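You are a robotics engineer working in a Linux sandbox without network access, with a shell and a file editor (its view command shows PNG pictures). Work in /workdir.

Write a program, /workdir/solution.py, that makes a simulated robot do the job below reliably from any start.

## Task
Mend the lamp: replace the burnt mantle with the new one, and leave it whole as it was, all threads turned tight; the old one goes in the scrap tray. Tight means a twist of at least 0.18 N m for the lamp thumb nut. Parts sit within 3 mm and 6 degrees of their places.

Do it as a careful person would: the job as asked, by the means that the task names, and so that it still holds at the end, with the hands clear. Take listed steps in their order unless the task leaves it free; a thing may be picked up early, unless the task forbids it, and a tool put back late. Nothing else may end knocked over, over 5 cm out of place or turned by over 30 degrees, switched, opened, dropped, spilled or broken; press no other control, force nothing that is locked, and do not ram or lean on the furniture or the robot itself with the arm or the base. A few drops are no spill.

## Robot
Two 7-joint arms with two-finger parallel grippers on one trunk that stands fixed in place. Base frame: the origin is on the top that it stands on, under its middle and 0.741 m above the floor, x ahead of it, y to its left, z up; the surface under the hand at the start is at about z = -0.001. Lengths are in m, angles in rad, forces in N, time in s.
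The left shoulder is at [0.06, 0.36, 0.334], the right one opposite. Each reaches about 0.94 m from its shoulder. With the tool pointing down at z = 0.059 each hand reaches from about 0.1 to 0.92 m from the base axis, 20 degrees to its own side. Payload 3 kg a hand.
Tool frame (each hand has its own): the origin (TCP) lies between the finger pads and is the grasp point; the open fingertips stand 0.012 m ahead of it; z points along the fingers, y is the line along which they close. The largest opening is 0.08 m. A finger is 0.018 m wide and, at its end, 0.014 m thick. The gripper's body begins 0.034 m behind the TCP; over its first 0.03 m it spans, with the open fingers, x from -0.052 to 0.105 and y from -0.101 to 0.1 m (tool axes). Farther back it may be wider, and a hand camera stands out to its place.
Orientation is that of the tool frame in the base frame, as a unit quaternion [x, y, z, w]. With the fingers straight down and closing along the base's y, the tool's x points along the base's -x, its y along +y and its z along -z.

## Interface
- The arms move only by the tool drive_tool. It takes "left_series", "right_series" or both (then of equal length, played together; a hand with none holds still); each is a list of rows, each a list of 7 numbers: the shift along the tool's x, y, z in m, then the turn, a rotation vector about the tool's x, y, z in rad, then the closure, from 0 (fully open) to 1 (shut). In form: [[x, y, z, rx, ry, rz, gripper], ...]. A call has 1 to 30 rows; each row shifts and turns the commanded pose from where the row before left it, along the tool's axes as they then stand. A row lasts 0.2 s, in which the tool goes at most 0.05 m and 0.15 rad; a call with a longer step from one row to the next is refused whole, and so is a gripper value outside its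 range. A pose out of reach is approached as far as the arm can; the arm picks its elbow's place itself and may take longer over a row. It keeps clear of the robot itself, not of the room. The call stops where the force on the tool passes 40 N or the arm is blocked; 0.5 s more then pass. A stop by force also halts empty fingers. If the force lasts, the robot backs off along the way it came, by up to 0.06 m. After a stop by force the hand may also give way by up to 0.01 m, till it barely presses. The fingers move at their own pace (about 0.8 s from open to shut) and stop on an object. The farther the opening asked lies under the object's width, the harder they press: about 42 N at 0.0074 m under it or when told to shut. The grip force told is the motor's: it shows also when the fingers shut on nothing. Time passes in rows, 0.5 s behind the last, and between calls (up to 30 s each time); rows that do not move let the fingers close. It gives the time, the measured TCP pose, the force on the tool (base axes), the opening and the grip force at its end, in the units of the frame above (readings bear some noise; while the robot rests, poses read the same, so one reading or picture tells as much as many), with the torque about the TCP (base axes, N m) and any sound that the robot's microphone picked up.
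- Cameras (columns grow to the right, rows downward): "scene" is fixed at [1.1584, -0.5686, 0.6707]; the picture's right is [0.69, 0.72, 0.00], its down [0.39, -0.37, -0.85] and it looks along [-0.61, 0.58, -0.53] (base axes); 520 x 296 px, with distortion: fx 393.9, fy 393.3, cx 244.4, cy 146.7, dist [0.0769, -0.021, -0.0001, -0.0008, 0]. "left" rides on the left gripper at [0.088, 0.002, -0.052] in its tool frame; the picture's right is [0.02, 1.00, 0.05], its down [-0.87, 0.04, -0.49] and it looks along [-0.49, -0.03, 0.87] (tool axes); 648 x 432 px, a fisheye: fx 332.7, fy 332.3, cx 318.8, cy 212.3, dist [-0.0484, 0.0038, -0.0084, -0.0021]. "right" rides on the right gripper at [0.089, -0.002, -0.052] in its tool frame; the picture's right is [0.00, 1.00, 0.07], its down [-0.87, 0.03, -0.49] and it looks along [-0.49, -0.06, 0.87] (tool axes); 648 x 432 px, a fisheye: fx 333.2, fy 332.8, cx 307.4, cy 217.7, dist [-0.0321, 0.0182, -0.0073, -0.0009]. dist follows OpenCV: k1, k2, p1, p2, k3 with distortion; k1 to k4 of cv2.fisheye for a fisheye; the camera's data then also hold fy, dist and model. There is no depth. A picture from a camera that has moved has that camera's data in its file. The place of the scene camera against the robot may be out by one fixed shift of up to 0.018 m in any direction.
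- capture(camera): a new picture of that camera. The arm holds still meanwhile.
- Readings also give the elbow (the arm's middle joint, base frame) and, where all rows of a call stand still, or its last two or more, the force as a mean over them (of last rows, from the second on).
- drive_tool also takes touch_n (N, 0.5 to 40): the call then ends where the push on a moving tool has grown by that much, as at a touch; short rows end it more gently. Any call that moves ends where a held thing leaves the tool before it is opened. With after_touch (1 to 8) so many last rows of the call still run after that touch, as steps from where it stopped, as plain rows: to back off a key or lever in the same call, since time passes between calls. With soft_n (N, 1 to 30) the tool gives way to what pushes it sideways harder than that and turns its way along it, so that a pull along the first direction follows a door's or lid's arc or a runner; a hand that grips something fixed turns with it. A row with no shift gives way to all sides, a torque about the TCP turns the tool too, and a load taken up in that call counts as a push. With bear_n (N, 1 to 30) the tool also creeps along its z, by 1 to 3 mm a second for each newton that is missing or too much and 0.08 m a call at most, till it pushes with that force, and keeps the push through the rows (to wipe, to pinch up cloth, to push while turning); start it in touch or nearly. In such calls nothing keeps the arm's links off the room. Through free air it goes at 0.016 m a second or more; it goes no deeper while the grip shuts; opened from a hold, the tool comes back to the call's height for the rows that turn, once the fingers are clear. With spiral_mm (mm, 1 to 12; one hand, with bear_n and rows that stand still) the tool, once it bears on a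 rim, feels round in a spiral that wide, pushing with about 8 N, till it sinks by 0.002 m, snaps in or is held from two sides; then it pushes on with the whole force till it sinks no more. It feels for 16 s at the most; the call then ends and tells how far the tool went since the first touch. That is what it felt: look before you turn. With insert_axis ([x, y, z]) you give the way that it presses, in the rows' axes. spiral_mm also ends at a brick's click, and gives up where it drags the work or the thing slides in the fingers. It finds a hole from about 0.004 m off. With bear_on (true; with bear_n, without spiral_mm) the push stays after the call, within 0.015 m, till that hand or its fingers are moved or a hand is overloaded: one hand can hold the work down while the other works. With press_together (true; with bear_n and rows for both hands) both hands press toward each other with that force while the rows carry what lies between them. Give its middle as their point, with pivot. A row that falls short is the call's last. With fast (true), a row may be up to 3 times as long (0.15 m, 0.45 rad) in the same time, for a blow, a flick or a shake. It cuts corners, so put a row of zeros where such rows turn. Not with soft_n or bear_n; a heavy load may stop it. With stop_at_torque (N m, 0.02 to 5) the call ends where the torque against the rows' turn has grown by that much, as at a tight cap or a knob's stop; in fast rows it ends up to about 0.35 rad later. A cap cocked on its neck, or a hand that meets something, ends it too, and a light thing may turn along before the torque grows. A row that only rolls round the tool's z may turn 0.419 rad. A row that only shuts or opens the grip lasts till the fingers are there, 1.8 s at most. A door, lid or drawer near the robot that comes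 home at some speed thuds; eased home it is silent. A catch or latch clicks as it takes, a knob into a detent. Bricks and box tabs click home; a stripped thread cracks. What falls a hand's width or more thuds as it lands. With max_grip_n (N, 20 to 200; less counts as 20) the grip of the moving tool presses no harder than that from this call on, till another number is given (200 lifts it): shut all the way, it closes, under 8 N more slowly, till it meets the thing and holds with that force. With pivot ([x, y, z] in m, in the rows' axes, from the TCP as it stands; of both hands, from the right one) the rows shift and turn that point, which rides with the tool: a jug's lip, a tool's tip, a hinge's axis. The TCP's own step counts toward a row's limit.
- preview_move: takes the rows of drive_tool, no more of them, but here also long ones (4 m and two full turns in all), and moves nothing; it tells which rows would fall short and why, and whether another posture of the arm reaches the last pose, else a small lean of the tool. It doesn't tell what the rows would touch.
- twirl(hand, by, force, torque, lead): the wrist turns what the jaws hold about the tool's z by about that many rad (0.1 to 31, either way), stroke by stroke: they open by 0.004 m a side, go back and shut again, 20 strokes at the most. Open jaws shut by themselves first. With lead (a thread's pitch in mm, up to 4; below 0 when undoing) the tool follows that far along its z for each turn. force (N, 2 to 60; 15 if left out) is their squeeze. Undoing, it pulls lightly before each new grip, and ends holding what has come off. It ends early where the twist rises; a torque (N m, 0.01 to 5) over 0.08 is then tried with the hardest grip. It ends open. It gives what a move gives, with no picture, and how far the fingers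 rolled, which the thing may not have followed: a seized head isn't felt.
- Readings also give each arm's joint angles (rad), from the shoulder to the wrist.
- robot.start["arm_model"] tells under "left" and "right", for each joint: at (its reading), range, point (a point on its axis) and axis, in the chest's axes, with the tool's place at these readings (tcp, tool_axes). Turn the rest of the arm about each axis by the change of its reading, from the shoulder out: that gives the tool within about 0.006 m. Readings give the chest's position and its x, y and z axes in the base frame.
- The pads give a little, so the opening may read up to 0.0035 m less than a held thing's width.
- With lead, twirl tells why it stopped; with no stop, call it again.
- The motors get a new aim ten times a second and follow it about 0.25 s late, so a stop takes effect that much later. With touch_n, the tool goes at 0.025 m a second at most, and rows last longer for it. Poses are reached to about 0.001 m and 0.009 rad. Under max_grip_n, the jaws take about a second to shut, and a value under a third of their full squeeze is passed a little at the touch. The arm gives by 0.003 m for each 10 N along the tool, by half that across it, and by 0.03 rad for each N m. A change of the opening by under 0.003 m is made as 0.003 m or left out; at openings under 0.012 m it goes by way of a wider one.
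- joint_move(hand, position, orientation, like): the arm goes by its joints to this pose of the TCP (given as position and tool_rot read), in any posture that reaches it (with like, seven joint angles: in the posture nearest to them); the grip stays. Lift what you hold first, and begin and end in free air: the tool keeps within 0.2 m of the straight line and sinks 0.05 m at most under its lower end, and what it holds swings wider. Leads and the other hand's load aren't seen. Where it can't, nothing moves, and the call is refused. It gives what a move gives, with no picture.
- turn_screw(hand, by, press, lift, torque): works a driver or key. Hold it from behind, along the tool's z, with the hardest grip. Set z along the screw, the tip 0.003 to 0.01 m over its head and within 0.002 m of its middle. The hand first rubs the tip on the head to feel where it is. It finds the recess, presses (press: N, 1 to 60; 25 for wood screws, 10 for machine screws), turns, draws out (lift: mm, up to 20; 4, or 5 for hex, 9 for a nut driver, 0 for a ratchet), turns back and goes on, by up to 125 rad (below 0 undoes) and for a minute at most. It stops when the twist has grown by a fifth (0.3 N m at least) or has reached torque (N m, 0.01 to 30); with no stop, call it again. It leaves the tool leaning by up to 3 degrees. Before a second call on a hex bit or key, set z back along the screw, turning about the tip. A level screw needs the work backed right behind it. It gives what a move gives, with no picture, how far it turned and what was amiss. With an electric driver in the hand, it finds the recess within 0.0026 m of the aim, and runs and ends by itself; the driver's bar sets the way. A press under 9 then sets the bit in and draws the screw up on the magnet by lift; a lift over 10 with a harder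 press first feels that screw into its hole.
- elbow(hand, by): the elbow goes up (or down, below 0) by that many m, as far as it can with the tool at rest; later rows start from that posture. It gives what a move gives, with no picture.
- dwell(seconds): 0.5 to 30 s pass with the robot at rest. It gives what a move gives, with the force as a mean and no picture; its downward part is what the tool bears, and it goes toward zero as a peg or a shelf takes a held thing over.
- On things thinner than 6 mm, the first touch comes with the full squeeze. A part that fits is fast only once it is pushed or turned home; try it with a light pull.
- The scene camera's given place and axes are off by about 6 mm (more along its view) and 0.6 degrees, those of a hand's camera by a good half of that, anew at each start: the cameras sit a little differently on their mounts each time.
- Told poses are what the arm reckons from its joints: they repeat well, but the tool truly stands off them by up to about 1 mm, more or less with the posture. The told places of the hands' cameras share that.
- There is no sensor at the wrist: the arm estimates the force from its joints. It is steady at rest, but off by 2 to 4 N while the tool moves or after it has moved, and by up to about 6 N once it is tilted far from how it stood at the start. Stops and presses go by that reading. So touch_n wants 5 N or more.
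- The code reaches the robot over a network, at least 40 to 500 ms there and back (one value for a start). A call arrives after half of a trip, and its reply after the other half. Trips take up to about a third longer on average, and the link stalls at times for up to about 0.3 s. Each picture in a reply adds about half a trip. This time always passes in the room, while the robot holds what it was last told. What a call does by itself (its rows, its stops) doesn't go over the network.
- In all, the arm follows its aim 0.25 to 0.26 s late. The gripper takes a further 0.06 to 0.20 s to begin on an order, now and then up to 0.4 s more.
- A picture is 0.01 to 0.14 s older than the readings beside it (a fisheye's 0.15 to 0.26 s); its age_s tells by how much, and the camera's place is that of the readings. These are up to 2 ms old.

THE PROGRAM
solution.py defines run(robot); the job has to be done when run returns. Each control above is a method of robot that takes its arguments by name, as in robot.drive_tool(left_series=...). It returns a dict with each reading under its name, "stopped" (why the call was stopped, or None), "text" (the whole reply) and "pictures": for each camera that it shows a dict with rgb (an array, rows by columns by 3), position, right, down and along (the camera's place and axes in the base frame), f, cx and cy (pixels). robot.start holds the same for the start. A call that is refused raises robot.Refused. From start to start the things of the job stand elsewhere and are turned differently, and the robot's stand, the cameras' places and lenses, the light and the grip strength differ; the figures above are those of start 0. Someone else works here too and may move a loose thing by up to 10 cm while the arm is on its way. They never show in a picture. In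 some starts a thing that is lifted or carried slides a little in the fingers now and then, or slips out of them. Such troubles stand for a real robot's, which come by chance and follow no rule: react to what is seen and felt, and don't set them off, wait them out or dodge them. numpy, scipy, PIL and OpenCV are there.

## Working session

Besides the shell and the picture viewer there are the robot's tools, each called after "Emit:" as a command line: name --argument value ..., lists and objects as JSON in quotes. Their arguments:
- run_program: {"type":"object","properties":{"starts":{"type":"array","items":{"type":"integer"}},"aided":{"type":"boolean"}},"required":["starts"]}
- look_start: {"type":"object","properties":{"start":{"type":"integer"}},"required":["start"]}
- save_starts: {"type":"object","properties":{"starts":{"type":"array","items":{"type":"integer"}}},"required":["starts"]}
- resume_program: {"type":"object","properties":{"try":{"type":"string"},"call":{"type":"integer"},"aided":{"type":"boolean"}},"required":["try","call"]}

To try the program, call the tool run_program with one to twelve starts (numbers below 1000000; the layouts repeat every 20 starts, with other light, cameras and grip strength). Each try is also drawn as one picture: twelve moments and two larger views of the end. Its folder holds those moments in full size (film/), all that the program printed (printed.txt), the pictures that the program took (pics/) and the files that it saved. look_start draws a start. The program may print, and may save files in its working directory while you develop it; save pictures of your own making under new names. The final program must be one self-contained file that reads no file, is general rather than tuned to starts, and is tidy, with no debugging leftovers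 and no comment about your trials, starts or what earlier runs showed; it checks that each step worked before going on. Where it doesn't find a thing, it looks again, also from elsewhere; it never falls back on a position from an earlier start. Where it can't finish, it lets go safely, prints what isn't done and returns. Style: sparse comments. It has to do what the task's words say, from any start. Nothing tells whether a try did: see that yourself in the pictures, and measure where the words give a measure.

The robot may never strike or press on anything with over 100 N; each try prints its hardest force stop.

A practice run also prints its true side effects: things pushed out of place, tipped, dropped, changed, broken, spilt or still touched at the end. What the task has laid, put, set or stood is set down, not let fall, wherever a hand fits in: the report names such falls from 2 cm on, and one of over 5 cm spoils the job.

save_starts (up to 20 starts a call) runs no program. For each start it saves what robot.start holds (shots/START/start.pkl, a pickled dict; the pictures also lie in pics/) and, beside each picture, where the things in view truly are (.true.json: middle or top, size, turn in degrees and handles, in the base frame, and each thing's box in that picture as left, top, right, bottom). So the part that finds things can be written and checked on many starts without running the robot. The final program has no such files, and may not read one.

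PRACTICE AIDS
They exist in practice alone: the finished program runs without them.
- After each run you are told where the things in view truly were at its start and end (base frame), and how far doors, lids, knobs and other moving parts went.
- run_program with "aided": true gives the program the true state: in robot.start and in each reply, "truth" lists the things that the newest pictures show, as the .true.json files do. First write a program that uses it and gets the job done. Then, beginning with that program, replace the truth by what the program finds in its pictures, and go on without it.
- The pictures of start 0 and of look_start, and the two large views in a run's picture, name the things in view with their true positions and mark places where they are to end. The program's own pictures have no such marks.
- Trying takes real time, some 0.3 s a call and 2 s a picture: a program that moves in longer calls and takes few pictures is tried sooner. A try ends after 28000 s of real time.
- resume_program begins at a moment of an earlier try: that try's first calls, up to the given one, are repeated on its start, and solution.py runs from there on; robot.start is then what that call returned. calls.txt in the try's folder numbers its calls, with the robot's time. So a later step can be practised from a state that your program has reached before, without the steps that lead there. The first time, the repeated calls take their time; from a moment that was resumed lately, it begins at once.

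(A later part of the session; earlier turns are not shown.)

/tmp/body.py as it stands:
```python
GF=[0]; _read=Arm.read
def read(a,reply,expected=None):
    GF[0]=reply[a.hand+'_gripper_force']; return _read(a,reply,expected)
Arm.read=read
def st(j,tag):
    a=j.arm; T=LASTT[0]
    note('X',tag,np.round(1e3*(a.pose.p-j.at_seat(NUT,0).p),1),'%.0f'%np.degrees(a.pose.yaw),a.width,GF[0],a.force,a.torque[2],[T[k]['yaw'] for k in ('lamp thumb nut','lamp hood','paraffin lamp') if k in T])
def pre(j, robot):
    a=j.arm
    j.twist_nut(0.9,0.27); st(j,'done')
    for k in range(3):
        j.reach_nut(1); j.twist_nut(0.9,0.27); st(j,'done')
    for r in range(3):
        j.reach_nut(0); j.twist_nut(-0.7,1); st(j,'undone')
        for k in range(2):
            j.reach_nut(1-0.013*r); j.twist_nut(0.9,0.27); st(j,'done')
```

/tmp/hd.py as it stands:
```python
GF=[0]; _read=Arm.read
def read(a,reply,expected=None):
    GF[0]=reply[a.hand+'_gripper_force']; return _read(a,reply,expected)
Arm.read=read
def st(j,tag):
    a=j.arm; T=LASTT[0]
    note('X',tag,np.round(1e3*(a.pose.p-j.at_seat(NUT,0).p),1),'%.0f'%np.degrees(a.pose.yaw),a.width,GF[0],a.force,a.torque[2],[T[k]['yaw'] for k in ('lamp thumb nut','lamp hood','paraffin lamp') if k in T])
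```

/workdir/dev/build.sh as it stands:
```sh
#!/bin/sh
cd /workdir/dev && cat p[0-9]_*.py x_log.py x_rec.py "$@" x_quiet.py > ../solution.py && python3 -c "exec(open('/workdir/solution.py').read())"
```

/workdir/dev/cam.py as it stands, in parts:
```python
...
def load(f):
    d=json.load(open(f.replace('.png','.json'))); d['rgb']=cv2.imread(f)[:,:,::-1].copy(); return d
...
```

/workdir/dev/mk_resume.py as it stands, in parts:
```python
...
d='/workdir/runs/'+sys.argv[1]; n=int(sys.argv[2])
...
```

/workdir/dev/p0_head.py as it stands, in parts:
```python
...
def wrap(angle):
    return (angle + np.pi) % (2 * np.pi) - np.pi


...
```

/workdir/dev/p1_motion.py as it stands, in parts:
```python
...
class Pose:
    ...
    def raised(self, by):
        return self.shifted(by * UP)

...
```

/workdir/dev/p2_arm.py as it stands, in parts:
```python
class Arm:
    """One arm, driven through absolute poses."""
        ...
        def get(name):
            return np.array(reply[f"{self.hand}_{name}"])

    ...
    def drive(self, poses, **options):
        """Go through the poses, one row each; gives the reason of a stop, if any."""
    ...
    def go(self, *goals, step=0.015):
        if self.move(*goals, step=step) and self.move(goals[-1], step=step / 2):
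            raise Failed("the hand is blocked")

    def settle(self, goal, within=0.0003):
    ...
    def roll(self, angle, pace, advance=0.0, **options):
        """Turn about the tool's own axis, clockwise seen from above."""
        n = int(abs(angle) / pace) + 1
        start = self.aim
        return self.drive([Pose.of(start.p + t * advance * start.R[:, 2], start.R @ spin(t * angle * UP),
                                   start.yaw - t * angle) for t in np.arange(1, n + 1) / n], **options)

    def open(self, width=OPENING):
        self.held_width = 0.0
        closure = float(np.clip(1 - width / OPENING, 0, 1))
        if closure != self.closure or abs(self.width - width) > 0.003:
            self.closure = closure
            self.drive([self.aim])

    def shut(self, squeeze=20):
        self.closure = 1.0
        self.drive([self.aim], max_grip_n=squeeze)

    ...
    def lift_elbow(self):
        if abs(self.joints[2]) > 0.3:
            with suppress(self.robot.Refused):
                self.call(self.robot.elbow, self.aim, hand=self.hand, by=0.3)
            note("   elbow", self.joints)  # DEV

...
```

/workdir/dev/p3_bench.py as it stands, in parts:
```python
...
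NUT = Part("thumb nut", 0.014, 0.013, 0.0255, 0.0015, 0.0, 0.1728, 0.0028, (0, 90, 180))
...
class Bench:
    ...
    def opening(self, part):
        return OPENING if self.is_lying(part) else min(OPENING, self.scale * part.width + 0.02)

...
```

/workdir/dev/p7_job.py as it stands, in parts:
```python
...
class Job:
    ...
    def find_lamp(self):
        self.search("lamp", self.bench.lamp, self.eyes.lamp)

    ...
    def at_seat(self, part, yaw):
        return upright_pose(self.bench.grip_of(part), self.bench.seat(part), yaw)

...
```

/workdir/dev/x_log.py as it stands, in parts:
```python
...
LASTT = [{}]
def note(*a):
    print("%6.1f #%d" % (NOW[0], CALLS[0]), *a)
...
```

```bash
cd /workdir/runs && grep -H "passed its limit\|heard" */notes.txt | sed 's/(the readings.*//; s/  */ /g; s/the force on the tool passed its limit//' | cut -c1-130 | tail -50; echo; grep -c "twisted" */notes.txt | awk -F: '{s+=$2} END{print s}'; grep -n "held\|grip" 034_start402/notes.txt | cut -c1-140 | head -50
```

```text
013_start101/notes.txt: 29.0 #9 ! joint_move stops so far: 1, the hardest at 57 N | stopped (right hand):  at 57 N 
013_start102/notes.txt: 31.5 #9 ! joint_move stops so far: 1, the hardest at 64 N | stopped (right hand):  at 64 N 
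013_start106/notes.txt: 32.0 #9 ! joint_move stops so far: 1, the hardest at 53 N | stopped (right hand):  at 53 N 
013_start109/notes.txt: 29.4 #9 ! joint_move stops so far: 1, the hardest at 71 N | stopped (right hand):  at 71 N 
014_start118/notes.txt: 584.7 #336 ! drive_tool stops so far: 1, the hardest at 40 N | stopped in row 1 (right hand):  at 40 N 
014_start120/notes.txt: 610.8 #417 ! drive_tool stops so far: 1, the hardest at 66 N | stopped in row 1 (left hand):  at 66 N 
014_start120/notes.txt: 610.8 #417 tighten 2.94 [0.5378 0.0438 0.1853] [-2.5 -1.9 0.4] 0.05 [ 0.13 -0.13 0.16] stopped in row 1 (l
014_start120/notes.txt: 617.9 #423 ! drive_tool stops so far: 2, the hardest at 66 N | stopped in row 3 (left hand):  at 64 N 
014_start120/notes.txt: 617.9 #423 tighten 0.12 [0.5392 0.0441 0.1864] [ 0.1 -0.4 2.3] 0.09 [ 0.31 -0.08 0.08] stopped in row 3 (l
014_start139/notes.txt: 159.9 #85 ! drive_tool heard: thud | stopped in row 4 (right hand): the held thing left the tool; the comm
026_start219/notes.txt: 102.8 #44 ! drive_tool stops so far: 1, the hardest at 40 N | stopped in row 8 (right hand):  at 40 N 
026_start219/notes.txt: 104.0 #45 ! drive_tool stops so far: 2, the hardest at 40 N | stopped in row 3 (right hand):  at 40 N 
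028_start301/notes.txt: 338.4 #206 ! joint_move heard: thud | stopped (left hand): the held thing left the tool; the commanded pos
033_start301/notes.txt: 616.0 #174 ! joint_move heard: thud | stopped (left hand): the held thing left the tool; the commanded pos
034_start402/notes.txt: 689.0 #358 ! drive_tool stopped in row 10 (left hand):  at 128 N 
035_start402/notes.txt: 742.8 #37 ! drive_tool stopped in row 10 (left hand):  at 52 N 
037_start402/notes.txt: 688.9 #3 ! drive_tool heard: crash
041_start402/notes.txt: 872.1 #135 ! drive_tool stopped in row 1 (left hand):  at 95 N 
041_start402/notes.txt: 916.6 #167 ! drive_tool stopped in row 1 (left hand):  at 98 N 

183
54: 240.5 #115    held thumb nut 0.74 [-0.0052  0.1241  0.5888] [-0.0116 -0.2257]
58: 248.9 #119    held thumb nut 0.74 [ 0.6473 -0.1655 -0.266 ] [-0.0118 -0.0086]
66: 275.8 #136    held hood 0.67 [-0.5118 -0.0951 -0.4902] [-0.014   0.3073]
70: 285.2 #140    held hood 0.64 [-0.0078 -0.05   -0.9708] [-0.0297  0.2248]
78: 316.2 #157    held globe 0.66 [ 0.0343 -0.1809  0.4519] [ 0.1098 -0.5932]
82: 326.5 #161    held globe 0.80 [-0.1537 -0.1285 -0.2433] [ 0.1717 -0.2042]
90: 357.4 #178    held burnt mantle 0.65 [ 0.5912 -0.3705 -0.8367] [-0.0008 -0.0523]
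94: 363.5 #181    held burnt mantle 0.67 [ 0.0214 -0.3416 -0.9192] [-0.002  -0.0949]
103: 389.4 #196    held new mantle 0.75 [ 0.7036  0.0141 -0.7305] [0.0022 0.3901]
106: 395.3 #200    held new mantle 0.76 [-0.1452 -0.1798 -0.491 ] [-0.0029  0.0532]
111: 415.9 #209    held new mantle 0.48 [-0.2233 -0.147  -0.2302] [-0.0006 -0.0145]
112: 415.9 #209    held new mantle 0.47 [-0.1709 -0.1488 -0.2025] [-0.0008  0.2189]
113: 415.9 #209    held new mantle 0.48 [-0.2091 -0.1458 -0.2489] [-0.001  -0.0401]
114: 415.9 #209    held new mantle 0.48 [-0.1835 -0.139  -0.237 ] [-0.0007  0.0507]
115: 415.9 #209    held new mantle 0.48 [-0.2181 -0.1476 -0.2193] [0.0004 0.0251]
124: 439.2 #225    held globe 0.79 [-0.2736 -0.1368 -0.0169] [-0.1427 -0.0034]
127: 445.7 #229    held globe 0.65 [-0.6553  0.2794  0.2854] [-0.1224  0.0183]
130: 465.7 #236    held globe 0.55 [0.1194 0.4997 0.0564] [-0.0167 -0.0516]
131: 465.7 #236    held globe 0.32 [-4.7216  0.4735 -4.2698] [-0.033   5.2403]
132: 465.7 #236    held globe 0.36 [3.877  0.4698 5.4776] [-0.0154 -5.4923]
133: 465.7 #236    held globe 0.25 [-9.5593  0.4332 -8.6455] [-0.029  10.7352]
134: 465.7 #236    held globe 0.32 [ 8.9272  0.4842 11.0257] [ -0.0225 -11.6019]
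147: 491.4 #252    held hood 0.70 [ 0.0469 -0.2606 -0.172 ] [-0.0391 -0.3362]
150: 498.8 #256    held hood 0.71 [ 0.477  -0.0049  0.0888] [0.0086 0.0701]
153: 508.8 #260    held hood 0.50 [ 0.8595  0.2112 -0.7311] [ 0.019  -0.2981]
154: 508.8 #260    held hood 0.22 [-1.8518  0.1261  3.0916] [-0.0035  4.8013]
155: 508.8 #260    held hood 0.39 [ 1.7491  0.26   -1.351 ] [-0.0049 -2.5927]
156: 508.8 #260    held hood 0.25 [-3.0359  0.1052  4.4704] [-0.0055  6.8322]
157: 508.8 #260    held hood 0.38 [ 2.5735  0.2661 -1.8799] [ 0.0257 -4.8035]
166: 532.3 #276    held thumb nut 0.74 [-0.7242 -0.3712 -0.1868] [0.002  0.1333]
168: 538.4 #279    held thumb nut 0.76 [-0.6806 -0.2336 -0.1737] [-0.0007  0.0583]
171: 544.1 #283    held thumb nut 0.72 [ 0.6455 -0.0477 -0.1161] [0.0112 0.4032]
```

```bash
cd /workdir/dev && cat /tmp/hd.py > /tmp/h2.py && cat >> /tmp/h2.py <<'EOF'
TXT=['']; _rd=Arm.read
def read(a,reply,expected=None):
    TXT[0]=reply.get('text',''); return _rd(a,reply,expected)
Arm.read=read
def rel():
    T=LASTT[0]; return int(np.degrees(wrap(np.radians(T['lamp thumb nut']['yaw']-T['paraffin lamp']['yaw']+181))))
def recentre(j, yaw, dz=0):
    a=j.arm; a.open(j.bench.opening(NUT))
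    a.go(j.at_seat(NUT,yaw).raised(0.02)); j.find_lamp()
    g=j.at_seat(NUT,yaw).raised(dz); a.go(g); a.settle(g); return g
def cycle(j, tag, yaw, grip=200, bear=12, plain=False, dz=0, angles=(0.6,-0.6,0.6,-0.6), pace=0.1):
    a=j.arm; g=recentre(j,yaw,dz); out=[rel()]
    a.shut(grip); out.append(a.width)
    if bear: a.drive([a.aim]*3,bear_n=bear)
    for ang in angles:
        s=a.roll(ang,pace,**(dict(bear_n=bear) if bear and not plain else {}))
        out.append('%d/%.1f/%.2f'%(rel(),1e3*(a.pose.p-g.p)[2],a.torque[2]))
        if s or 'heard' in TXT[0]: out.append('GLITCH'); break
    note('X',tag,*out,LASTT[0]['paraffin lamp']['yaw'],np.round(1e3*(a.pose.p-g.p)[:2],1))
EOF
cat /tmp/h2.py > /tmp/body.py; cat >> /tmp/body.py <<'EOF'
def pre(j, robot):
    a=j.arm; y=a.aim.yaw; a.drive([a.aim])
    for k in range(16):
        first=np.radians(rel()+80)
        cycle(j,'base',y-0.07*(k%7),angles=(first,-0.6,0.6,-0.6))
EOF
./py mk_resume.py 034_start402 355 /tmp/body.py
```

```text
state of 353 tighten_nut/reach_nut/over_nut/over_lamp/find_lamp
```

Emit:
resume_program --try "034_start402" --call 355 --aided true

```text
start 402: the program ran to its end; ended at 1015 s after 197 calls; force stops 0; side effects: pl nut is still touched; pl nut was turned back after it was tightened; picture: runs/042_start402/film.png
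truly, at the start (base frame, m): paraffin lamp middle [0.468, 0.099, 0.096], turned -178.0 degrees; new mantle middle [0.73, -0.014, 0.02], turned 75.0 degrees; lamp globe middle [0.477, 0.099, 0.118], turned -178.0 degrees; lamp hood middle [0.477, 0.099, 0.166], turned -178.0 degrees; lamp thumb nut middle [0.477, 0.099, 0.191], turned -178.0 degrees; burnt mantle middle [0.477, 0.099, 0.119], turned -178.0 degrees; scrap top [0.287, -0.048, 0.001], turned 177.0 degrees; leaflet middle [0.57, -0.214, 0.133], turned -180.0 degrees
truly, at the end (base frame, m): paraffin lamp middle [0.476, 0.095, 0.096], turned 173.0 degrees; lamp globe middle [0.484, 0.095, 0.118], turned 142.0 degrees; lamp hood middle [0.484, 0.094, 0.166], turned -180.0 degrees; lamp thumb nut middle [0.485, 0.094, 0.191], turned -42.0 degrees; burnt mantle middle [0.276, -0.033, 0.023], turned -137.0 degrees; scrap top [0.287, -0.048, 0.001], turned 177.0 degrees; scrap tray middle [0.287, -0.048, 0.011], turned 177.0 degrees; leaflet middle [0.57, -0.214, 0.133], turned -180.0 degrees
```

```bash
cd /workdir/dev && grep -h " X \|!\|twist" ../runs/042*/notes.txt | cut -c1-150 | head -60; cat ../runs/042*/printed.txt
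```

```text
 704.3 #14 X base -49 0.0272 -68/-0.6/0.10 -35/-0.8/-0.01 -68/-0.9/0.25 -33/-1.7/-0.03 -178.0 [ 1.4 -1.5]
 726.3 #27 X base -33 0.0268 -52/-1.2/0.07 -18/-1.0/-0.04 -53/-1.1/0.00 -20/-1.0/-0.08 180.0 [ 1.6 -0.1]
 748.1 #40 X base -20 0.0268 -69/-2.3/0.36 -38/-2.7/-0.08 -69/-3.1/0.43 -36/-3.5/-0.05 178.0 [ 1.4 -0.3]
 768.7 #52 X base -36 0.0268 -70/-1.0/0.17 -36/-0.9/-0.05 -65/-1.0/-0.02 -29/-0.9/-0.15 178.0 [0.5 0.1]
 787.6 #63 X base -29 0.0272 -70/-0.8/0.26 -36/-0.7/-0.07 -70/-0.8/0.12 -36/-0.7/-0.08 178.0 [0.9 0.1]
 806.3 #73 X base -36 0.0272 -68/-1.0/0.26 -34/-1.0/0.04 -67/-1.1/0.27 -34/-1.0/0.00 178.0 [0.7 0.3]
 827.5 #86 X base -34 0.0268 -72/-1.0/0.29 -38/-0.9/-0.04 -72/-1.0/0.29 -36/-0.9/-0.04 177.0 [1.  0.5]
 849.7 #99 X base -36 0.0266 -73/-1.0/0.30 -45/-1.0/-0.14 -75/-1.1/0.34 -44/-1.0/-0.04 178.0 [ 0.4 -0.3]
 870.3 #112 X base -44 0.0268 -70/-1.1/0.28 -36/-1.1/-0.12 -70/-1.2/0.36 -36/-1.1/-0.01 176.0 [ 0.9 -0.5]
 892.0 #125 X base -36 0.0265 -75/-0.9/0.49 -49/-0.8/-0.08 -78/-0.8/0.36 -54/-0.7/-0.14 180.0 [1.1 0.7]
 912.8 #138 X base -54 0.0268 -72/-1.1/0.26 -39/-1.0/0.12 -72/-1.1/0.41 -39/-1.0/0.07 -180.0 [ 0.3 -0.3]
 933.0 #150 X base -39 0.0272 -68/-1.0/-0.02 -34/-1.0/-0.14 -63/-1.1/0.15 -27/-1.0/-0.12 179.0 [ 0.4 -0.2]
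 955.6 #163 X base -27 0.0266 -73/-0.9/0.29 -43/-1.0/-0.08 -75/-1.0/0.28 -43/-0.8/-0.07 179.0 [1.5 0.6]
 976.7 #176 X base -43 0.0272 -66/-0.9/0.11 -31/-0.8/-0.10 -66/-0.9/0.11 -31/-0.8/-0.03 179.0 [0.5 0.3]
 995.4 #186 X base -31 0.0266 -74/-1.1/0.29 -45/-1.0/-0.02 -75/-1.1/0.36 -45/-1.0/0.03 174.0 [ 1.2 -0.4]
1014.7 #197 X base -45 0.0272 -68/-0.7/-0.02 -34/-0.7/0.03 -68/-0.8/0.05 -34/-0.7/-0.09 173.0 [0.4 0. ]
```

```bash
cd /workdir/dev && cat >> /tmp/h2.py <<'EOF'
def steps_(j, tag, yaw, lo, hi, grip=200, bear=12, plain=False, dz=0, n=20, step=0.1):
    a=j.arm; g=recentre(j,yaw,dz); out=[rel()]
    a.shut(grip); out.append(a.width); sense=1
    if bear: a.drive([a.aim]*3,bear_n=bear)
    for i in range(n):
        r0,z0,l0,f0,w0=rel(),a.pose.p-g.p,LASTT[0]['paraffin lamp']['yaw'],a.force,a.width
        if r0<=lo: sense=-1
        if r0>=hi: sense=1
        s=a.roll(sense*step,0.15,**(dict(bear_n=bear) if bear and not plain else {}))
        if s or 'heard' in TXT[0] or abs(a.pose.p-g.p-z0)[2]>0.0007 or sense*(rel()-r0)>2:
            out+=['GLITCH',i,sense,r0,rel(),np.round(1e3*z0,1),f0,w0,l0]
            if s: note('TEXT',TXT[0].replace('\n','|')); break
    note('X',tag,*out,LASTT[0]['paraffin lamp']['yaw'],np.round(1e3*(a.pose.p-g.p),1))
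EOF
cat /tmp/h2.py > /tmp/body.py; cat >> /tmp/body.py <<'EOF'
def pre(j, robot):
    a=j.arm; y=a.aim.yaw; a.drive([a.aim])
    for k in range(12):
        steps_(j,'base',y-0.07*(k%7),-76,-48)
EOF
./py mk_resume.py 034_start402 355 /tmp/body.py
```

```text
state of 353 tighten_nut/reach_nut/over_nut/over_lamp/find_lamp
```

Emit:
resume_program --try "034_start402" --call 355 --aided true

```text
start 402: the program ran to its end; ended at 1071 s after 308 calls; force stops 3, the hardest at 129 N; side effects: pl nut is still touched; picture: runs/043_start402/film.png
truly, at the start (base frame, m): paraffin lamp middle [0.468, 0.099, 0.096], turned -178.0 degrees; new mantle middle [0.73, -0.014, 0.02], turned 75.0 degrees; lamp globe middle [0.477, 0.099, 0.118], turned -178.0 degrees; lamp hood middle [0.477, 0.099, 0.166], turned -178.0 degrees; lamp thumb nut middle [0.477, 0.099, 0.191], turned -178.0 degrees; burnt mantle middle [0.477, 0.099, 0.119], turned -178.0 degrees; scrap top [0.287, -0.048, 0.001], turned 177.0 degrees; leaflet middle [0.57, -0.214, 0.133], turned -180.0 degrees
truly, at the end (base frame, m): paraffin lamp middle [0.492, 0.106, 0.096], turned 128.0 degrees; lamp globe middle [0.498, 0.098, 0.118], turned 96.0 degrees; lamp hood middle [0.498, 0.098, 0.166], turned 133.0 degrees; lamp thumb nut middle [0.498, 0.099, 0.191], turned -126.0 degrees; burnt mantle middle [0.276, -0.033, 0.023], turned -137.0 degrees; scrap top [0.287, -0.048, 0.001], turned 177.0 degrees; scrap tray middle [0.287, -0.048, 0.011], turned 177.0 degrees; leaflet middle [0.57, -0.214, 0.133], turned -180.0 degrees
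```

```bash
cd /workdir/dev && grep -h " X \|!\|twist" ../runs/043*/notes.txt | cut -c1-250 | head -60; grep -h TEXT ../runs/043*/notes.txt | head -1; cat ../runs/043*/printed.txt
```

```text
 716.0 #27       ! drive_tool stopped in row 1 (left hand): the force on the tool passed its limit at 114 N (the readings are from after the stop); the commanded pose is now the measured one
 716.0 #27 X base -49 0.0272 GLITCH 17 1 -63 -58 [ 1.7  0.1 -0.8] [ 0.   1.9 11.7] 0.0265 178.0 171.0 [ 2.2 -1.3 -0.9]
 734.0 #40       ! drive_tool stopped in row 1 (left hand): the force on the tool passed its limit at 120 N (the readings are from after the stop); the commanded pose is now the measured one
 734.0 #40 X base -58 0.0265 GLITCH 1 1 -63 -54 [ 0.3  0.5 -0.3] [-4.3  3.2  9.7] 0.0265 171.0 GLITCH 5 1 -63 -57 [ 0.6  0.3 -0.6] [-3.1  3.5 11.3] 0.0268 171.0 169.0 [ 2.5 -1.2 -0.7]
 770.0 #69 X base -57 0.0266 166.0 [ 1.2 -0.  -1. ]
 805.5 #97 X base -63 0.0265 160.0 [ 1.5 -0.7 -1. ]
 838.6 #123 X base -72 0.0272 159.0 [ 1.2  0.3 -0.8]
 866.9 #145       ! drive_tool stopped in row 1 (left hand): the force on the tool passed its limit at 129 N (the readings are from after the stop); the commanded pose is now the measured one
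 866.9 #145 X base -74 0.027 GLITCH 14 1 -59 -58 [ 2.2  0.3 -1. ] [ 2.2  2.8 11.8] 0.0265 154.0 150.0 [ 1.6  0.4 -3. ]
 898.8 #171 X base -58 0.0265 GLITCH 0 1 -58 -43 [-0.4  0.2  0.8] [-3.6  4.8 10.7] 0.0265 150.0 GLITCH 6 1 -62 -52 [ 0.4 -0.1 -0.8] [-2.4  4.  10.4] 0.0266 149.0 GLITCH 8 1 -58 -51 [ 1.  -0.8 -0.9] [ 0.3  2.7 13.4] 0.0272 146.0 143.0 [ 1.4 -0.2 -0.9]
 932.6 #197 X base -51 0.0268 GLITCH 1 1 -57 -29 [ 0.  -0.2 -0.1] [-1.2  3.1 12.7] 0.0268 143.0 142.0 [ 1.6  0.6 -0.9]
 969.4 #226 X base -57 0.0266 140.0 [ 1.5 -0.2 -0.9]
1002.6 #253 X base -65 0.0265 137.0 [ 1.2 -0.  -1. ]
1035.4 #279 X base -75 0.0272 132.0 [ 2.2 -1.3 -0.9]
1071.0 #308 X base -62 0.0265 GLITCH 13 -1 -61 -53 [ 1.6 -0.2 -0.8] [-0.8  0.7 10.6] 0.0265 128.0 128.0 [ 2.2 -0.4 -3.1]
 716.0 #27 TEXT t: 716.0|left_position: [0.4801, 0.0988, 0.1988]|left_tool_rot: [-0.321, 0.947, 0.0, 0.003]|left_wrist_force: [2.9, -1.5, 0.7]|left_wrist_torque: [-0.12, 0.11, 0.09]|left_width: 0.0266|left_gripper_force: 34.1|left_joint angles: [-0.059, 0.051, 0.616, 2.402, -0.052, 0.695, 1.25]|left_elbow: [0.1459, 0.3171, 0.6459]|right_position: [0.3998, -0.3606, 0.6195]|right_tool_rot: [-0.705, 0.709, 0.0, -0.001]|right_wrist_force: [2.1, 1.1, -2.4]|right_wrist_torque: [-0.1, 0.23, -0.17]|right_width: 0.0799|right_gripper_force: 0.1|right_joint angles: [-0.007, -0.555, 0.005, 1.861, 0.0, 1.84, -1.569]|right_elbow: [-0.0371, -0.359, 0.646]|left joints allow a turn about the tool's z of: [4.887, -0.698]|chest position: [-0.0, -0.0001, 0.3341]|chest axes: [[1.0, 0.0, 0.0], [0.0, 1.0, 0.0], [0.0, 0.0, 1.0]]|stops so far: 1, the hardest at 114 N|stopped in row 1 (left hand): the force on the tool passed its limit at 114 N (the readings are from after the stop); the commanded pose is now the measured one
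```

```bash
cd /workdir/dev && sed -i "s/out+=\['GLITCH',i,sense,r0,rel(),np.round(1e3\*z0,1),f0,w0,l0\]/out+=['G%d(%d:%d>%d%s)'%(i,sense,r0,rel(),' STOP'+s.split(' at ')[1][:4] if s else '')]/; s/if s: note('TEXT',TXT\[0\].replace('\\\\n','|')); break/if s: break/" /tmp/h2.py && tail -8 /tmp/h2.py
cat /tmp/h2.py > /tmp/body.py; cat >> /tmp/body.py <<'EOF'
def pre(j, robot):
    a=j.arm; y=a.aim.yaw; a.drive([a.aim])
    for k in range(5):
        for tag,kw in (('base',{}),('nobear',dict(bear=0)),('plain',dict(plain=True)),('light',dict(bear=0,grip=20)),('bear6',dict(bear=6))):
            steps_(j,tag,y-0.09*k,-65,-57,step=0.05,n=14,**kw)
EOF
./py mk_resume.py 034_start402 355 /tmp/body.py
```

```text
        r0,z0,l0,f0,w0=rel(),a.pose.p-g.p,LASTT[0]['paraffin lamp']['yaw'],a.force,a.width
        if r0<=lo: sense=-1
        if r0>=hi: sense=1
        s=a.roll(sense*step,0.15,**(dict(bear_n=bear) if bear and not plain else {}))
        if s or 'heard' in TXT[0] or abs(a.pose.p-g.p-z0)[2]>0.0007 or sense*(rel()-r0)>2:
            out+=['G%d(%d:%d>%d%s)'%(i,sense,r0,rel(),' STOP'+s.split(' at ')[1][:4] if s else '')]
            if s: break
    note('X',tag,*out,LASTT[0]['paraffin lamp']['yaw'],np.round(1e3*(a.pose.p-g.p),1))
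state of 353 tighten_nut/reach_nut/over_nut/over_lamp/find_lamp
```

Emit:
resume_program --try "034_start402" --call 355 --aided true

```text
start 402: the program ran to its end; ended at 1360 s after 536 calls; force stops 0; side effects: pl nut is still touched; picture: runs/044_start402/film.png
truly, at the start (base frame, m): paraffin lamp middle [0.468, 0.099, 0.096], turned -178.0 degrees; new mantle middle [0.73, -0.014, 0.02], turned 75.0 degrees; lamp globe middle [0.477, 0.099, 0.118], turned -178.0 degrees; lamp hood middle [0.477, 0.099, 0.166], turned -178.0 degrees; lamp thumb nut middle [0.477, 0.099, 0.191], turned -178.0 degrees; burnt mantle middle [0.477, 0.099, 0.119], turned -178.0 degrees; scrap top [0.287, -0.048, 0.001], turned 177.0 degrees; leaflet middle [0.57, -0.214, 0.133], turned -180.0 degrees
truly, at the end (base frame, m): paraffin lamp middle [0.475, 0.098, 0.096], turned 180.0 degrees; lamp globe middle [0.483, 0.098, 0.118], turned 146.0 degrees; lamp hood middle [0.484, 0.098, 0.166], turned 178.0 degrees; lamp thumb nut middle [0.484, 0.098, 0.191], turned -63.0 degrees; burnt mantle middle [0.276, -0.033, 0.023], turned -137.0 degrees; scrap top [0.287, -0.048, 0.001], turned 177.0 degrees; scrap tray middle [0.287, -0.048, 0.011], turned 177.0 degrees; leaflet middle [0.57, -0.214, 0.133], turned -180.0 degrees
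```

```bash
cd /workdir/dev && grep -h " X \|heard" ../runs/044*/notes.txt | cut -c1-250 | sort -k4,4 -s | head -60; cat ../runs/044*/printed.txt
```

```text
 712.0 #24 X base -49 0.0272 178.0 [ 1.6  0.7 -0.8]
 851.3 #132 X base -65 0.0266 178.0 [ 0.6 -0.4 -0.8]
 987.7 #240 X base -61 0.0272 176.0 [ 0.6  0.2 -0.9]
1122.9 #347 X base -67 0.0272 178.0 [ 0.4 -0.2 -1.1]
1255.5 #453 X base -57 0.0265 180.0 [ 0.3  0.4 -0.9]
 824.9 #111 X bear6 -70 0.027 178.0 [ 0.9 -0.7 -0.9]
 961.1 #219 X bear6 -61 0.0266 176.0 [ 0.5 -0.1 -0.4]
1093.7 #324 X bear6 -59 0.0272 178.0 [ 0.3 -0.3 -0.7]
1226.7 #430 X bear6 -57 0.0266 180.0 [-0.1 -0.  -0.6]
1359.5 #536 X bear6 -56 0.0265 180.0 [ 0.4  0.4 -0.2]
 796.4 #88 X light -63 0.0266 176.0 [ 0.  -0.  -0.5]
 935.9 #199 X light -66 0.0266 176.0 [0.  0.  0.4]
1068.2 #304 X light -65 0.0272 176.0 [ 0.1  0.5 -0.1]
1201.6 #410 X light -57 0.0272 180.0 [-0.3 -0.1 -0.9]
1334.3 #516 X light -57 0.0266 180.0 [-0.3 -0.3 -0.2]
 739.9 #46 X nobear -58 0.0266 178.0 [-0.1 -0.2  0.6]
 879.1 #154 X nobear -61 0.0268 178.0 [ 0.1 -0.2  0.2]
1015.1 #262 X nobear -65 0.0268 176.0 [-0.1 -0.5  0.2]
1150.2 #369 X nobear -61 0.0272 178.0 [-0.1 -0.2  0.1]
1280.4 #473 X nobear -62 0.0266 180.0 [-0.5 -0.6  0.1]
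 765.3 #66 X plain -57 0.0268 178.0 [ 0.3  0.2 -0.7]
 907.7 #177 X plain -57 0.0272 176.0 [ 1.7  0.8 -0.8]
1040.2 #282 X plain -58 0.0272 176.0 [ 0.5  0.6 -0.9]
1176.2 #390 X plain -66 0.0272 180.0 [ 0.4  0.4 -0.7]
1308.5 #496 X plain -62 0.0268 180.0 [ 0.5  0.3 -0.8]
```

```bash
cd /workdir/dev && python3 - <<'EOF'
s=open('/tmp/h2.py').read()
s=s.replace("        if s or 'heard' in TXT[0] or abs","        T=LASTT[0]; note('S',sense,rel(),'%.1f'%np.degrees(a.pose.yaw),np.round(1e3*(a.pose.p-g.p),1),a.width,a.force,a.torque,a.joints[[0,2]],[T[k]['yaw'] for k in ('lamp hood','lamp globe','paraffin lamp') if k in T])\n        if s or 'heard' in TXT[0] or abs")
open('/tmp/h2.py','w').write(s)
EOF
cat /tmp/h2.py > /tmp/body.py; cat >> /tmp/body.py <<'EOF'
def pre(j, robot):
    a=j.arm; y=a.aim.yaw; a.drive([a.aim]); note('TR',LASTT[0])
    for k in range(6):
        for tag,kw in (('base',{}),('slow',dict(step=0.05,n=30)),('plain',dict(plain=True))):
            steps_(j,tag,y-0.07*k,-76,-48,**kw)
EOF
./py mk_resume.py 034_start402 355 /tmp/body.py
```

```text
state of 353 tighten_nut/reach_nut/over_nut/over_lamp/find_lamp
```

Emit:
resume_program --try "034_start402" --call 355 --aided true

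```text
start 402: the program ran to its end; ended at 1373 s after 556 calls; force stops 2, the hardest at 130 N; side effects: pl nut is still touched; picture: runs/045_start402/film.png
truly, at the start (base frame, m): paraffin lamp middle [0.468, 0.099, 0.096], turned -178.0 degrees; new mantle middle [0.73, -0.014, 0.02], turned 75.0 degrees; lamp globe middle [0.477, 0.099, 0.118], turned -178.0 degrees; lamp hood middle [0.477, 0.099, 0.166], turned -178.0 degrees; lamp thumb nut middle [0.477, 0.099, 0.191], turned -178.0 degrees; burnt mantle middle [0.477, 0.099, 0.119], turned -178.0 degrees; scrap top [0.287, -0.048, 0.001], turned 177.0 degrees; leaflet middle [0.57, -0.214, 0.133], turned -180.0 degrees
truly, at the end (base frame, m): paraffin lamp middle [0.486, 0.091, 0.096], turned 175.0 degrees; lamp globe middle [0.495, 0.09, 0.119], turned 141.0 degrees; lamp hood middle [0.495, 0.09, 0.167], turned 174.0 degrees; lamp thumb nut middle [0.495, 0.09, 0.191], turned -66.0 degrees; burnt mantle middle [0.276, -0.033, 0.023], turned -137.0 degrees; scrap top [0.287, -0.048, 0.001], turned 177.0 degrees; scrap tray middle [0.287, -0.048, 0.011], turned 177.0 degrees; leaflet middle [0.57, -0.214, 0.133], turned -180.0 degrees
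```

```bash
cd /workdir/dev && grep -h " X \|heard" ../runs/045*/notes.txt | cut -c1-250 | sort -k4,4 -s | head -60; grep -h " TR " ../runs/045*/notes.txt | cut -c1-1800; cat ../runs/045*/printed.txt
```

```text
 716.8 #28 X base -49 0.0272 178.0 [ 2.1 -0.2 -0.9]
 837.6 #125 X base -65 0.0266 -179.0 [ 1.4  0.6 -0.7]
 957.6 #222 X base -62 0.0272 -179.0 [ 1.4 -1.5 -0.8]
1075.5 #317 X base -65 0.0272 -176.0 [ 1.1 -0.1 -0.8]
1187.9 #408 X base -77 0.0266 180.0 [ 0.4  0.7 -1. ]
1305.1 #501 X base -77 0.0266 G0(-1:-77>-76) G15(-1:-70>-58 STOP130 ) 178.0 [ 1.5 -1.4 -1.1]
 801.8 #96 X plain -77 0.027 G0(-1:-77>-75) -179.0 [ 0.6 -0.9 -0.9]
 921.6 #193 X plain -71 0.0265 -178.0 [ 0.8  0.5 -0.9]
1038.9 #288 X plain -77 0.0265 -174.0 [ 0.6 -0.2 -1.1]
1151.4 #379 X plain -72 0.027 G0(1:-72>-72) 179.0 [ 0.7  0.3 -0.9]
1271.8 #476 X plain -57 0.0268 177.0 [ 2.1 -0.5 -0.9]
1373.1 #556 X plain -70 0.0272 G8(-1:-67>-59 STOP126 ) 175.0 [ 1.4 -1.1  0.7]
 766.1 #67 X slow -76 0.0272 -178.0 [ 1.4 -1.  -1.1]
 885.4 #164 X slow -77 0.0268 -178.0 [ 0.3  0.1 -0.6]
1004.3 #260 X slow -75 0.0265 -179.0 [ 0.9 -0.5 -0.8]
1119.4 #353 X slow -77 0.0266 -177.0 [ 1.3  0.7 -0.8]
1235.7 #447 X slow -49 0.0266 179.0 [ 1.9  0.7 -0.8]
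1352.3 #540 X slow -58 0.0266 178.0 [ 1.   0.3 -0.8]
 683.4 #1 TR {'paraffin lamp': {'name': 'paraffin lamp', 'centre': [0.468, 0.1, 0.096], 'size': [0.134, 0.116, 0.197], 'yaw': -179.0, 'tilt': 0, 'foot_top_z': [-0.002, 0.195]}, 'lamp globe': {'name': 'lamp globe', 'centre': [0.477, 0.101, 0.118], 'size': [0.06, 0.06, 0.074], 'yaw': 147.0, 'tilt': 0, 'foot_top_z': [0.081, 0.155]}, 'lamp hood': {'name': 'lamp hood', 'centre': [0.477, 0.101, 0.166], 'size': [0.086, 0.086, 0.034], 'yaw': 180.0, 'tilt': 0, 'foot_top_z': [0.149, 0.183]}, 'lamp thumb nut': {'name': 'lamp thumb nut', 'centre': [0.478, 0.1, 0.191], 'size': [0.028, 0.028, 0.015], 'yaw': -50.0, 'tilt': 0, 'foot_top_z': [0.183, 0.198]}, 'burnt mantle': {'name': 'burnt mantle', 'centre': [0.276, -0.033, 0.023], 'size': [0.027, 0.027, 0.044], 'yaw': -137.0, 'tilt': 0, 'foot_top_z': [0.001, 0.045]}, 'scrap': {'name': 'scrap', 'top': [0.287, -0.048, 0.001], 'size': [0.124, 0.091], 'yaw': 177.0}, 'scrap tray': {'name': 'scrap tray', 'centre': [0.287, -0.048, 0.011], 'size': [0.13, 0.097, 0.027], 'yaw': 177.0, 'tilt': 0, 'foot_top_z': [-0.002, 0.024]}, 'leaflet': {'name': 'leaflet', 'centre': [0.57, -0.214, 0.133], 'size': [0.428, 0.196, 0.271], 'yaw': -180.0, 'tilt': 0, 'foot_top_z': [-0.002, 0.268]}}
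```

```bash
cd /workdir/dev && grep -h -B6 -A2 "passed its" ../runs/045*/notes.txt | sed 's/  */ /g' | cut -c1-150; grep -h "twist\|tighten" ../runs/014_start120/notes.txt | sed 's/  */ /g' | cut -c1-150 | tail -12
```

```text
1297.4 #495 S 1 -63 71.9 [ 0.5 -0.3 -0.9] 0.0265 [-3.1 1.9 13.5] [-0.13 0.19 0.12] [ 1.847 -1.297] [178.0, 145.0, 179.0]
1298.6 #496 S 1 -67 66.3 [ 0.6 -0.4 -0.9] 0.0265 [-2.1 2.6 14. ] [-0.27 0.42 0.19] [ 1.829 -1.278] [178.0, 145.0, 179.0]
1299.8 #497 S 1 -72 60.7 [ 0.7 -0.4 -0.9] 0.0265 [-1.1 3.4 11.5] [-0.44 0.16 0.21] [ 1.812 -1.26 ] [178.0, 145.0, 179.0]
1301.0 #498 S 1 -76 55.2 [ 0.7 -0.5 -0.9] 0.0265 [1. 3.2 9.9] [-0.49 0.16 0.39] [ 1.794 -1.241] [178.0, 145.0, 179.0]
1302.2 #499 S -1 -74 59.2 [ 0.9 -0.6 -0.9] 0.0266 [-1.1 2.8 12.6] [-0.2 0.27 -0.25] [ 1.803 -1.25 ] [178.0, 146.0, 179.0]
1303.6 #500 S -1 -70 65.3 [ 0.8 -0.6 -0.9] 0.0265 [-1.3 3. 11.2] [-0.32 0.35 -0.37] [ 1.819 -1.267] [178.0, 146.0, 180.0]
1305.1 #501 ! drive_tool stopped in row 1 (left hand): the force on the tool passed its limit at 130 N (the readings are from after the stop); the com
1305.1 #501 S -1 -58 71.3 [ 1.5 -1.4 -1.1] 0.0266 [ 2.9 1.4 -1.5] [-0.34 0.15 0.07] [ 1.829 -1.278] [177.0, 145.0, 178.0]
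1305.1 #501 X base -77 0.0266 G0(-1:-77>-76) G15(-1:-70>-58 STOP130 ) 178.0 [ 1.5 -1.4 -1.1]
--
1365.9 #550 S 1 -70 31.6 [ 0.7 0.2 -0.7] 0.0266 [-1.3 2.6 9.5] [0.01 0.22 0.2 ] [ 1.614 -1.063] [177.0, 144.0, 178.0]
1367.1 #551 S 1 -74 26.1 [ 0.6 0.1 -0.7] 0.0266 [-3.2 2.3 12.4] [0.11 0.34 0.17] [ 1.595 -1.044] [177.0, 144.0, 178.0]
1368.3 #552 S 1 -78 20.5 [ 0.4 -0. -0.7] 0.0266 [0.1 3. 7.9] [-0.05 0.29 0.48] [ 1.578 -1.025] [176.0, 144.0, 178.0]
1369.4 #553 S -1 -78 24.7 [ 1. 0.3 -0.8] 0.0266 [1.6 4.5 7.5] [-0.05 0.11 -0.36] [ 1.583 -1.031] [176.0, 144.0, 178.0]
1370.6 #554 S -1 -73 30.6 [ 1. 0.4 -0.8] 0.0265 [0.7 3.7 7.4] [-0.14 0.18 -0.51] [ 1.595 -1.044] [176.0, 144.0, 178.0]
1371.8 #555 S -1 -67 36.4 [ 1. 0.5 -0.8] 0.0265 [0.6 3.2 9. ] [-0.15 0.24 -0.27] [ 1.635 -1.084] [176.0, 144.0, 178.0]
1373.1 #556 ! drive_tool stopped in row 1 (left hand): the force on the tool passed its limit at 126 N (the readings are from after the stop); the com
1373.1 #556 S -1 -59 38.3 [ 1.4 -1.1 0.7] 0.0265 [ 2.3 -3.2 2.1] [-0.08 0.1 -0.14] [ 1.639 -1.086] [174.0, 141.0, 175.0]
1373.1 #556 X plain -70 0.0272 G8(-1:-67>-59 STOP126 ) 175.0 [ 1.4 -1.1 0.7]
 564.0 #393 tighten 2.99 [0.5379 0.0434 0.1869] [-1.2 -1. 13.2] 0.07 [0.2 0.05 0.05] None
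 564.0 #394 tighten nut gap 1.0 slack 1.7 rel yaw 246.0 lamp yaw 61.0 [0.542, 0.052, 0.09]
 581.0 #401 tighten 3.01 [0.5379 0.0437 0.1863] [-1.6 -2.7 13.9] -0.03 [0.42 0.03 0.06] None
 581.0 #402 tighten nut gap 1.0 slack 1.1 rel yaw 75.0 lamp yaw 61.0 [0.542, 0.052, 0.09]
 595.8 #409 tighten 3.00 [0.538 0.0437 0.1869] [-3.4 0.4 12.5] 0.02 [ 0.06 -0.08 0.04] None
 595.8 #410 tighten nut gap 0.0 slack 0.6 rel yaw 266.0 lamp yaw 61.0 [0.542, 0.052, 0.09]
 610.8 #417 tighten 2.94 [0.5378 0.0438 0.1853] [-2.5 -1.9 0.4] 0.05 [ 0.13 -0.13 0.16] stopped in row 1 (left hand): the force on the tool passed its
 610.8 #418 tighten nut gap 0.0 slack 0.0 rel yaw 102.0 lamp yaw 60.0 [0.542, 0.052, 0.09]
 617.9 #423 tighten 0.12 [0.5392 0.0441 0.1864] [ 0.1 -0.4 2.3] 0.09 [ 0.31 -0.08 0.08] stopped in row 3 (left hand): the force on the tool passed its
 617.9 #424 tighten nut gap 0.0 slack 0.0 rel yaw 106.0 lamp yaw 58.0 [0.543, 0.05, 0.09]
```

```bash
cd /workdir/dev && cat >> /tmp/h2.py <<'EOF'
def passes(j, tag, yaw, grip=200, bear=12, n=24, step=0.1, lo=-66, hi=-57):
    a=j.arm; a.lift_elbow(); g=recentre(j,yaw); out=[rel()]
    a.shut(grip); sense=1; np_=0; prog=9
    if bear: a.drive([a.aim]*3,bear_n=bear)
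    for i in range(n):
        r0,z0=rel(),a.pose.p-g.p
        if sense==1 and (r0<=lo or (r0<=-63 and prog<2)): sense=-1; np_+=i>0
        if sense==-1 and r0>=hi: sense=1; np_+=1
        if abs(a.aim.yaw-yaw+0.5)>1.0: break
        s=a.roll(sense*step,0.41,**(dict(bear_n=bear) if bear else {}))
        prog=sense*(r0-rel())
        if s or 'heard' in TXT[0] or abs(a.pose.p-g.p-z0)[2]>0.0012 or prog<-2 or prog>np.degrees(step)+4:
            out+=['G%d(%d:%d>%d%s)'%(i,sense,r0,rel(),' STOP'+s.split(' at ')[-1][:4] if s else '')]
            if s: break
    note('X',tag,'passes',np_,*out,LASTT[0]['paraffin lamp']['yaw'])
EOF
cat /tmp/h2.py > /tmp/body.py; cat >> /tmp/body.py <<'EOF'
def pre(j, robot):
    a=j.arm; y=a.aim.yaw-0.3; a.drive([a.aim])
    for k in range(8):
        for tag,kw in (('base',{}),('light',dict(bear=0,grip=20)),('nobear',dict(bear=0)),('fast',dict(step=0.3,n=12))):
            passes(j,tag,y-0.07*k,**kw)
EOF
./py mk_resume.py 034_start402 355 /tmp/body.py
```

```text
state of 353 tighten_nut/reach_nut/over_nut/over_lamp/find_lamp
```

Emit:
resume_program --try "034_start402" --call 355 --aided true

```text
start 402: the program ran to its end; ended at 1788 s after 890 calls; force stops 1, the hardest at 92 N; side effects: pl hood is still touched; pl nut is still touched; picture: runs/046_start402/film.png
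truly, at the start (base frame, m): paraffin lamp middle [0.468, 0.099, 0.096], turned -178.0 degrees; new mantle middle [0.73, -0.014, 0.02], turned 75.0 degrees; lamp globe middle [0.477, 0.099, 0.118], turned -178.0 degrees; lamp hood middle [0.477, 0.099, 0.166], turned -178.0 degrees; lamp thumb nut middle [0.477, 0.099, 0.191], turned -178.0 degrees; burnt mantle middle [0.477, 0.099, 0.119], turned -178.0 degrees; scrap top [0.287, -0.048, 0.001], turned 177.0 degrees; leaflet middle [0.57, -0.214, 0.133], turned -180.0 degrees
truly, at the end (base frame, m): paraffin lamp middle [0.481, 0.099, 0.096], turned 155.0 degrees; lamp globe middle [0.49, 0.095, 0.118], turned 128.0 degrees; lamp hood middle [0.49, 0.095, 0.166], turned 175.0 degrees; lamp thumb nut middle [0.489, 0.095, 0.191], turned -90.0 degrees; burnt mantle middle [0.276, -0.033, 0.023], turned -137.0 degrees; scrap top [0.287, -0.048, 0.001], turned 177.0 degrees; scrap tray middle [0.287, -0.048, 0.011], turned 177.0 degrees; leaflet middle [0.57, -0.214, 0.133], turned -180.0 degrees
```

```bash
cd /workdir/dev; grep -h " X \|heard" ../runs/046*/notes.txt | cut -c1-250 | sort -k4,4 -s | head -60; cat ../runs/046*/printed.txt
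```

```text
 707.4 #20 X base passes 3 -49 G4(-1:-65>-40) G10(-1:-63>-43 STOP92 N) 168.0
 847.5 #130 X base passes 4 -69 G3(1:-54>-43) G6(1:-54>-44) G7(1:-44>-18) 161.0
 991.3 #246 X base passes 11 -68 162.0
1135.8 #363 X base passes 10 -76 163.0
1278.8 #480 X base passes 7 -49 164.0
1414.0 #589 X base passes 3 -44 G1(1:-49>-36) G5(1:-45>-24) G9(1:-40>-38) G10(1:-38>-47) 152.0
1558.2 #705 X base passes 8 -53 G1(1:-58>-73) 161.0
1690.2 #811 X base passes 8 -56 159.0
 805.4 #96 X fast passes 10 -40 164.0
 953.0 #215 X fast passes 11 -67 162.0
1094.8 #330 X fast passes 6 -63 G0(1:-63>-68) G2(1:-49>-59) 163.0
1239.7 #448 X fast passes 11 -62 G2(1:-51>-66) 165.0
1376.6 #559 X fast passes 5 -53 157.0
1518.1 #672 X fast passes 11 -56 160.0
1649.6 #778 X fast passes 11 -57 159.0
1788.2 #890 X fast passes 4 -58 G10(1:-59>-56) 155.0
 749.2 #53 X light passes 4 -43 G7(-1:-65>-53) G13(-1:-61>-29) G20(1:-58>-38) 169.0
 889.3 #163 X light passes 10 -65 161.0
1031.7 #279 X light passes 6 -61 165.0
1176.6 #396 X light passes 7 -54 163.0
1314.5 #509 X light passes 7 -53 164.0
1455.8 #622 X light passes 10 -54 152.0
1598.0 #737 X light passes 9 -58 G17(1:-61>-74) 159.0
1726.1 #840 X light passes 8 -58 159.0
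 779.7 #77 X nobear passes 0 -52 G3(1:-61>-52) G5(1:-58>-38) G9(1:-54>-35) G13(1:-54>-34) 164.0
 928.7 #196 X nobear passes 11 -66 161.0
1070.5 #311 X nobear passes 7 -68 165.0
1216.0 #429 X nobear passes 10 -58 166.0
1349.9 #538 X nobear passes 7 -53 164.0
1491.2 #651 X nobear passes 6 -67 G20(-1:-63>-69) 160.0
1622.8 #757 X nobear passes 5 -73 159.0
1764.8 #872 X nobear passes 8 -59 159.0
```

```bash
cd /workdir/dev && cat > /tmp/a.py <<'EOF'
import pickle,re,numpy as np
for r in ('043','045','046'):
    d='/workdir/runs/%s_start402'%r; L=pickle.load(open(d+'/log.pkl','rb')); N=open(d+'/notes.txt').read()
    out=[]
    for n,tag,rest in re.findall(r'#(\d+) X (\S+) (.*)',N):
        T=[e for e in L if e['n']<int(n)][-1]['T']; w=lambda k:(T[k]['yaw']-T['paraffin lamp']['yaw']+180)%360-180
        off=1e3*(np.array(T['lamp hood']['centre'])-T['lamp thumb nut']['centre'])
        g=[(int(s),int(a),int(b)) for s,a,b in re.findall(r'\((-?1):(-?\d+)>(-?\d+)',rest)+re.findall(r'GLITCH \d+ (-?1) (-?\d+) (-?\d+)',rest)]
        out.append('%s h%d %s'%(tag[:2],w('lamp hood'),'*'*sum(b-a>(0 if s==1 else 7) for s,a,b in g)))
    print(r,' | '.join(out))
EOF
./py /tmp/a.py
```

```text
043 ba h-1 * | ba h-1 ** | ba h-1  | ba h0  | ba h0  | ba h-1 * | ba h0 *** | ba h4 * | ba h4  | ba h4  | ba h4  | ba h4 *
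045 ba h-1  | sl h-1  | pl h-1  | ba h-1  | sl h-1  | pl h-1  | ba h-1  | sl h-1  | pl h-1  | ba h-2  | sl h-1  | pl h-1  | ba h-1  | sl h-1  | pl h-1  | ba h-2 * | sl h-1  | pl h-1 *
046 ba h-1 ** | li h3 *** | no h2 **** | fa h6  | ba h5 *** | li h17  | no h17  | fa h17  | ba h16  | li h17  | no h16  | fa h16  | ba h15  | li h16  | no h16  | fa h16  | ba h17  | li h17  | no h17  | fa h17  | ba h18 *** | li h21  | no h21  | fa h21  | ba h21  | li h20  | no h20  | fa h20  | ba h20  | li h20  | no h20  | fa h20 *
```

```bash
cd /workdir/dev && cat /tmp/h2.py > /tmp/body.py; cat >> /tmp/body.py <<'EOF'
def pre(j, robot):
    a=j.arm; y=np.radians(50); a.drive([a.aim])
    def bad(): return 'G' in LINES[-1].split('passes')[1]
    found=0
    for k in range(26):
        passes(j,'base',y-0.07*(k%8),n=12)
        if bad():
            found+=1
            passes(j,'fast',y-0.07*(k%8),step=0.3,n=8)
            passes(j,'fast25',y-0.07*(k%8),step=0.25,n=6)
        if found>7: break
EOF
./py mk_resume.py 034_start402 355 /tmp/body.py
```

```text
state of 353 tighten_nut/reach_nut/over_nut/over_lamp/find_lamp
```

Emit:
resume_program --try "034_start402" --call 355 --aided true

```text
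start 402: the program ran to its end; ended at 1649 s after 744 calls; force stops 0; side effects: pl tank broken; pl nut is still touched; picture: runs/047_start402/film.png
truly, at the start (base frame, m): paraffin lamp middle [0.468, 0.099, 0.096], turned -178.0 degrees; new mantle middle [0.73, -0.014, 0.02], turned 75.0 degrees; lamp globe middle [0.477, 0.099, 0.118], turned -178.0 degrees; lamp hood middle [0.477, 0.099, 0.166], turned -178.0 degrees; lamp thumb nut middle [0.477, 0.099, 0.191], turned -178.0 degrees; burnt mantle middle [0.477, 0.099, 0.119], turned -178.0 degrees; scrap top [0.287, -0.048, 0.001], turned 177.0 degrees; leaflet middle [0.57, -0.214, 0.133], turned -180.0 degrees
truly, at the end (base frame, m): paraffin lamp middle [0.485, 0.085, 0.096], turned 167.0 degrees; lamp globe middle [0.494, 0.084, 0.118], turned 138.0 degrees; lamp hood middle [0.494, 0.083, 0.166], turned 178.0 degrees; lamp thumb nut middle [0.494, 0.083, 0.191], turned -82.0 degrees; burnt mantle middle [0.276, -0.033, 0.023], turned -137.0 degrees; scrap top [0.287, -0.048, 0.001], turned 177.0 degrees; scrap tray middle [0.287, -0.048, 0.011], turned 177.0 degrees; leaflet middle [0.57, -0.214, 0.133], turned -180.0 degrees
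```

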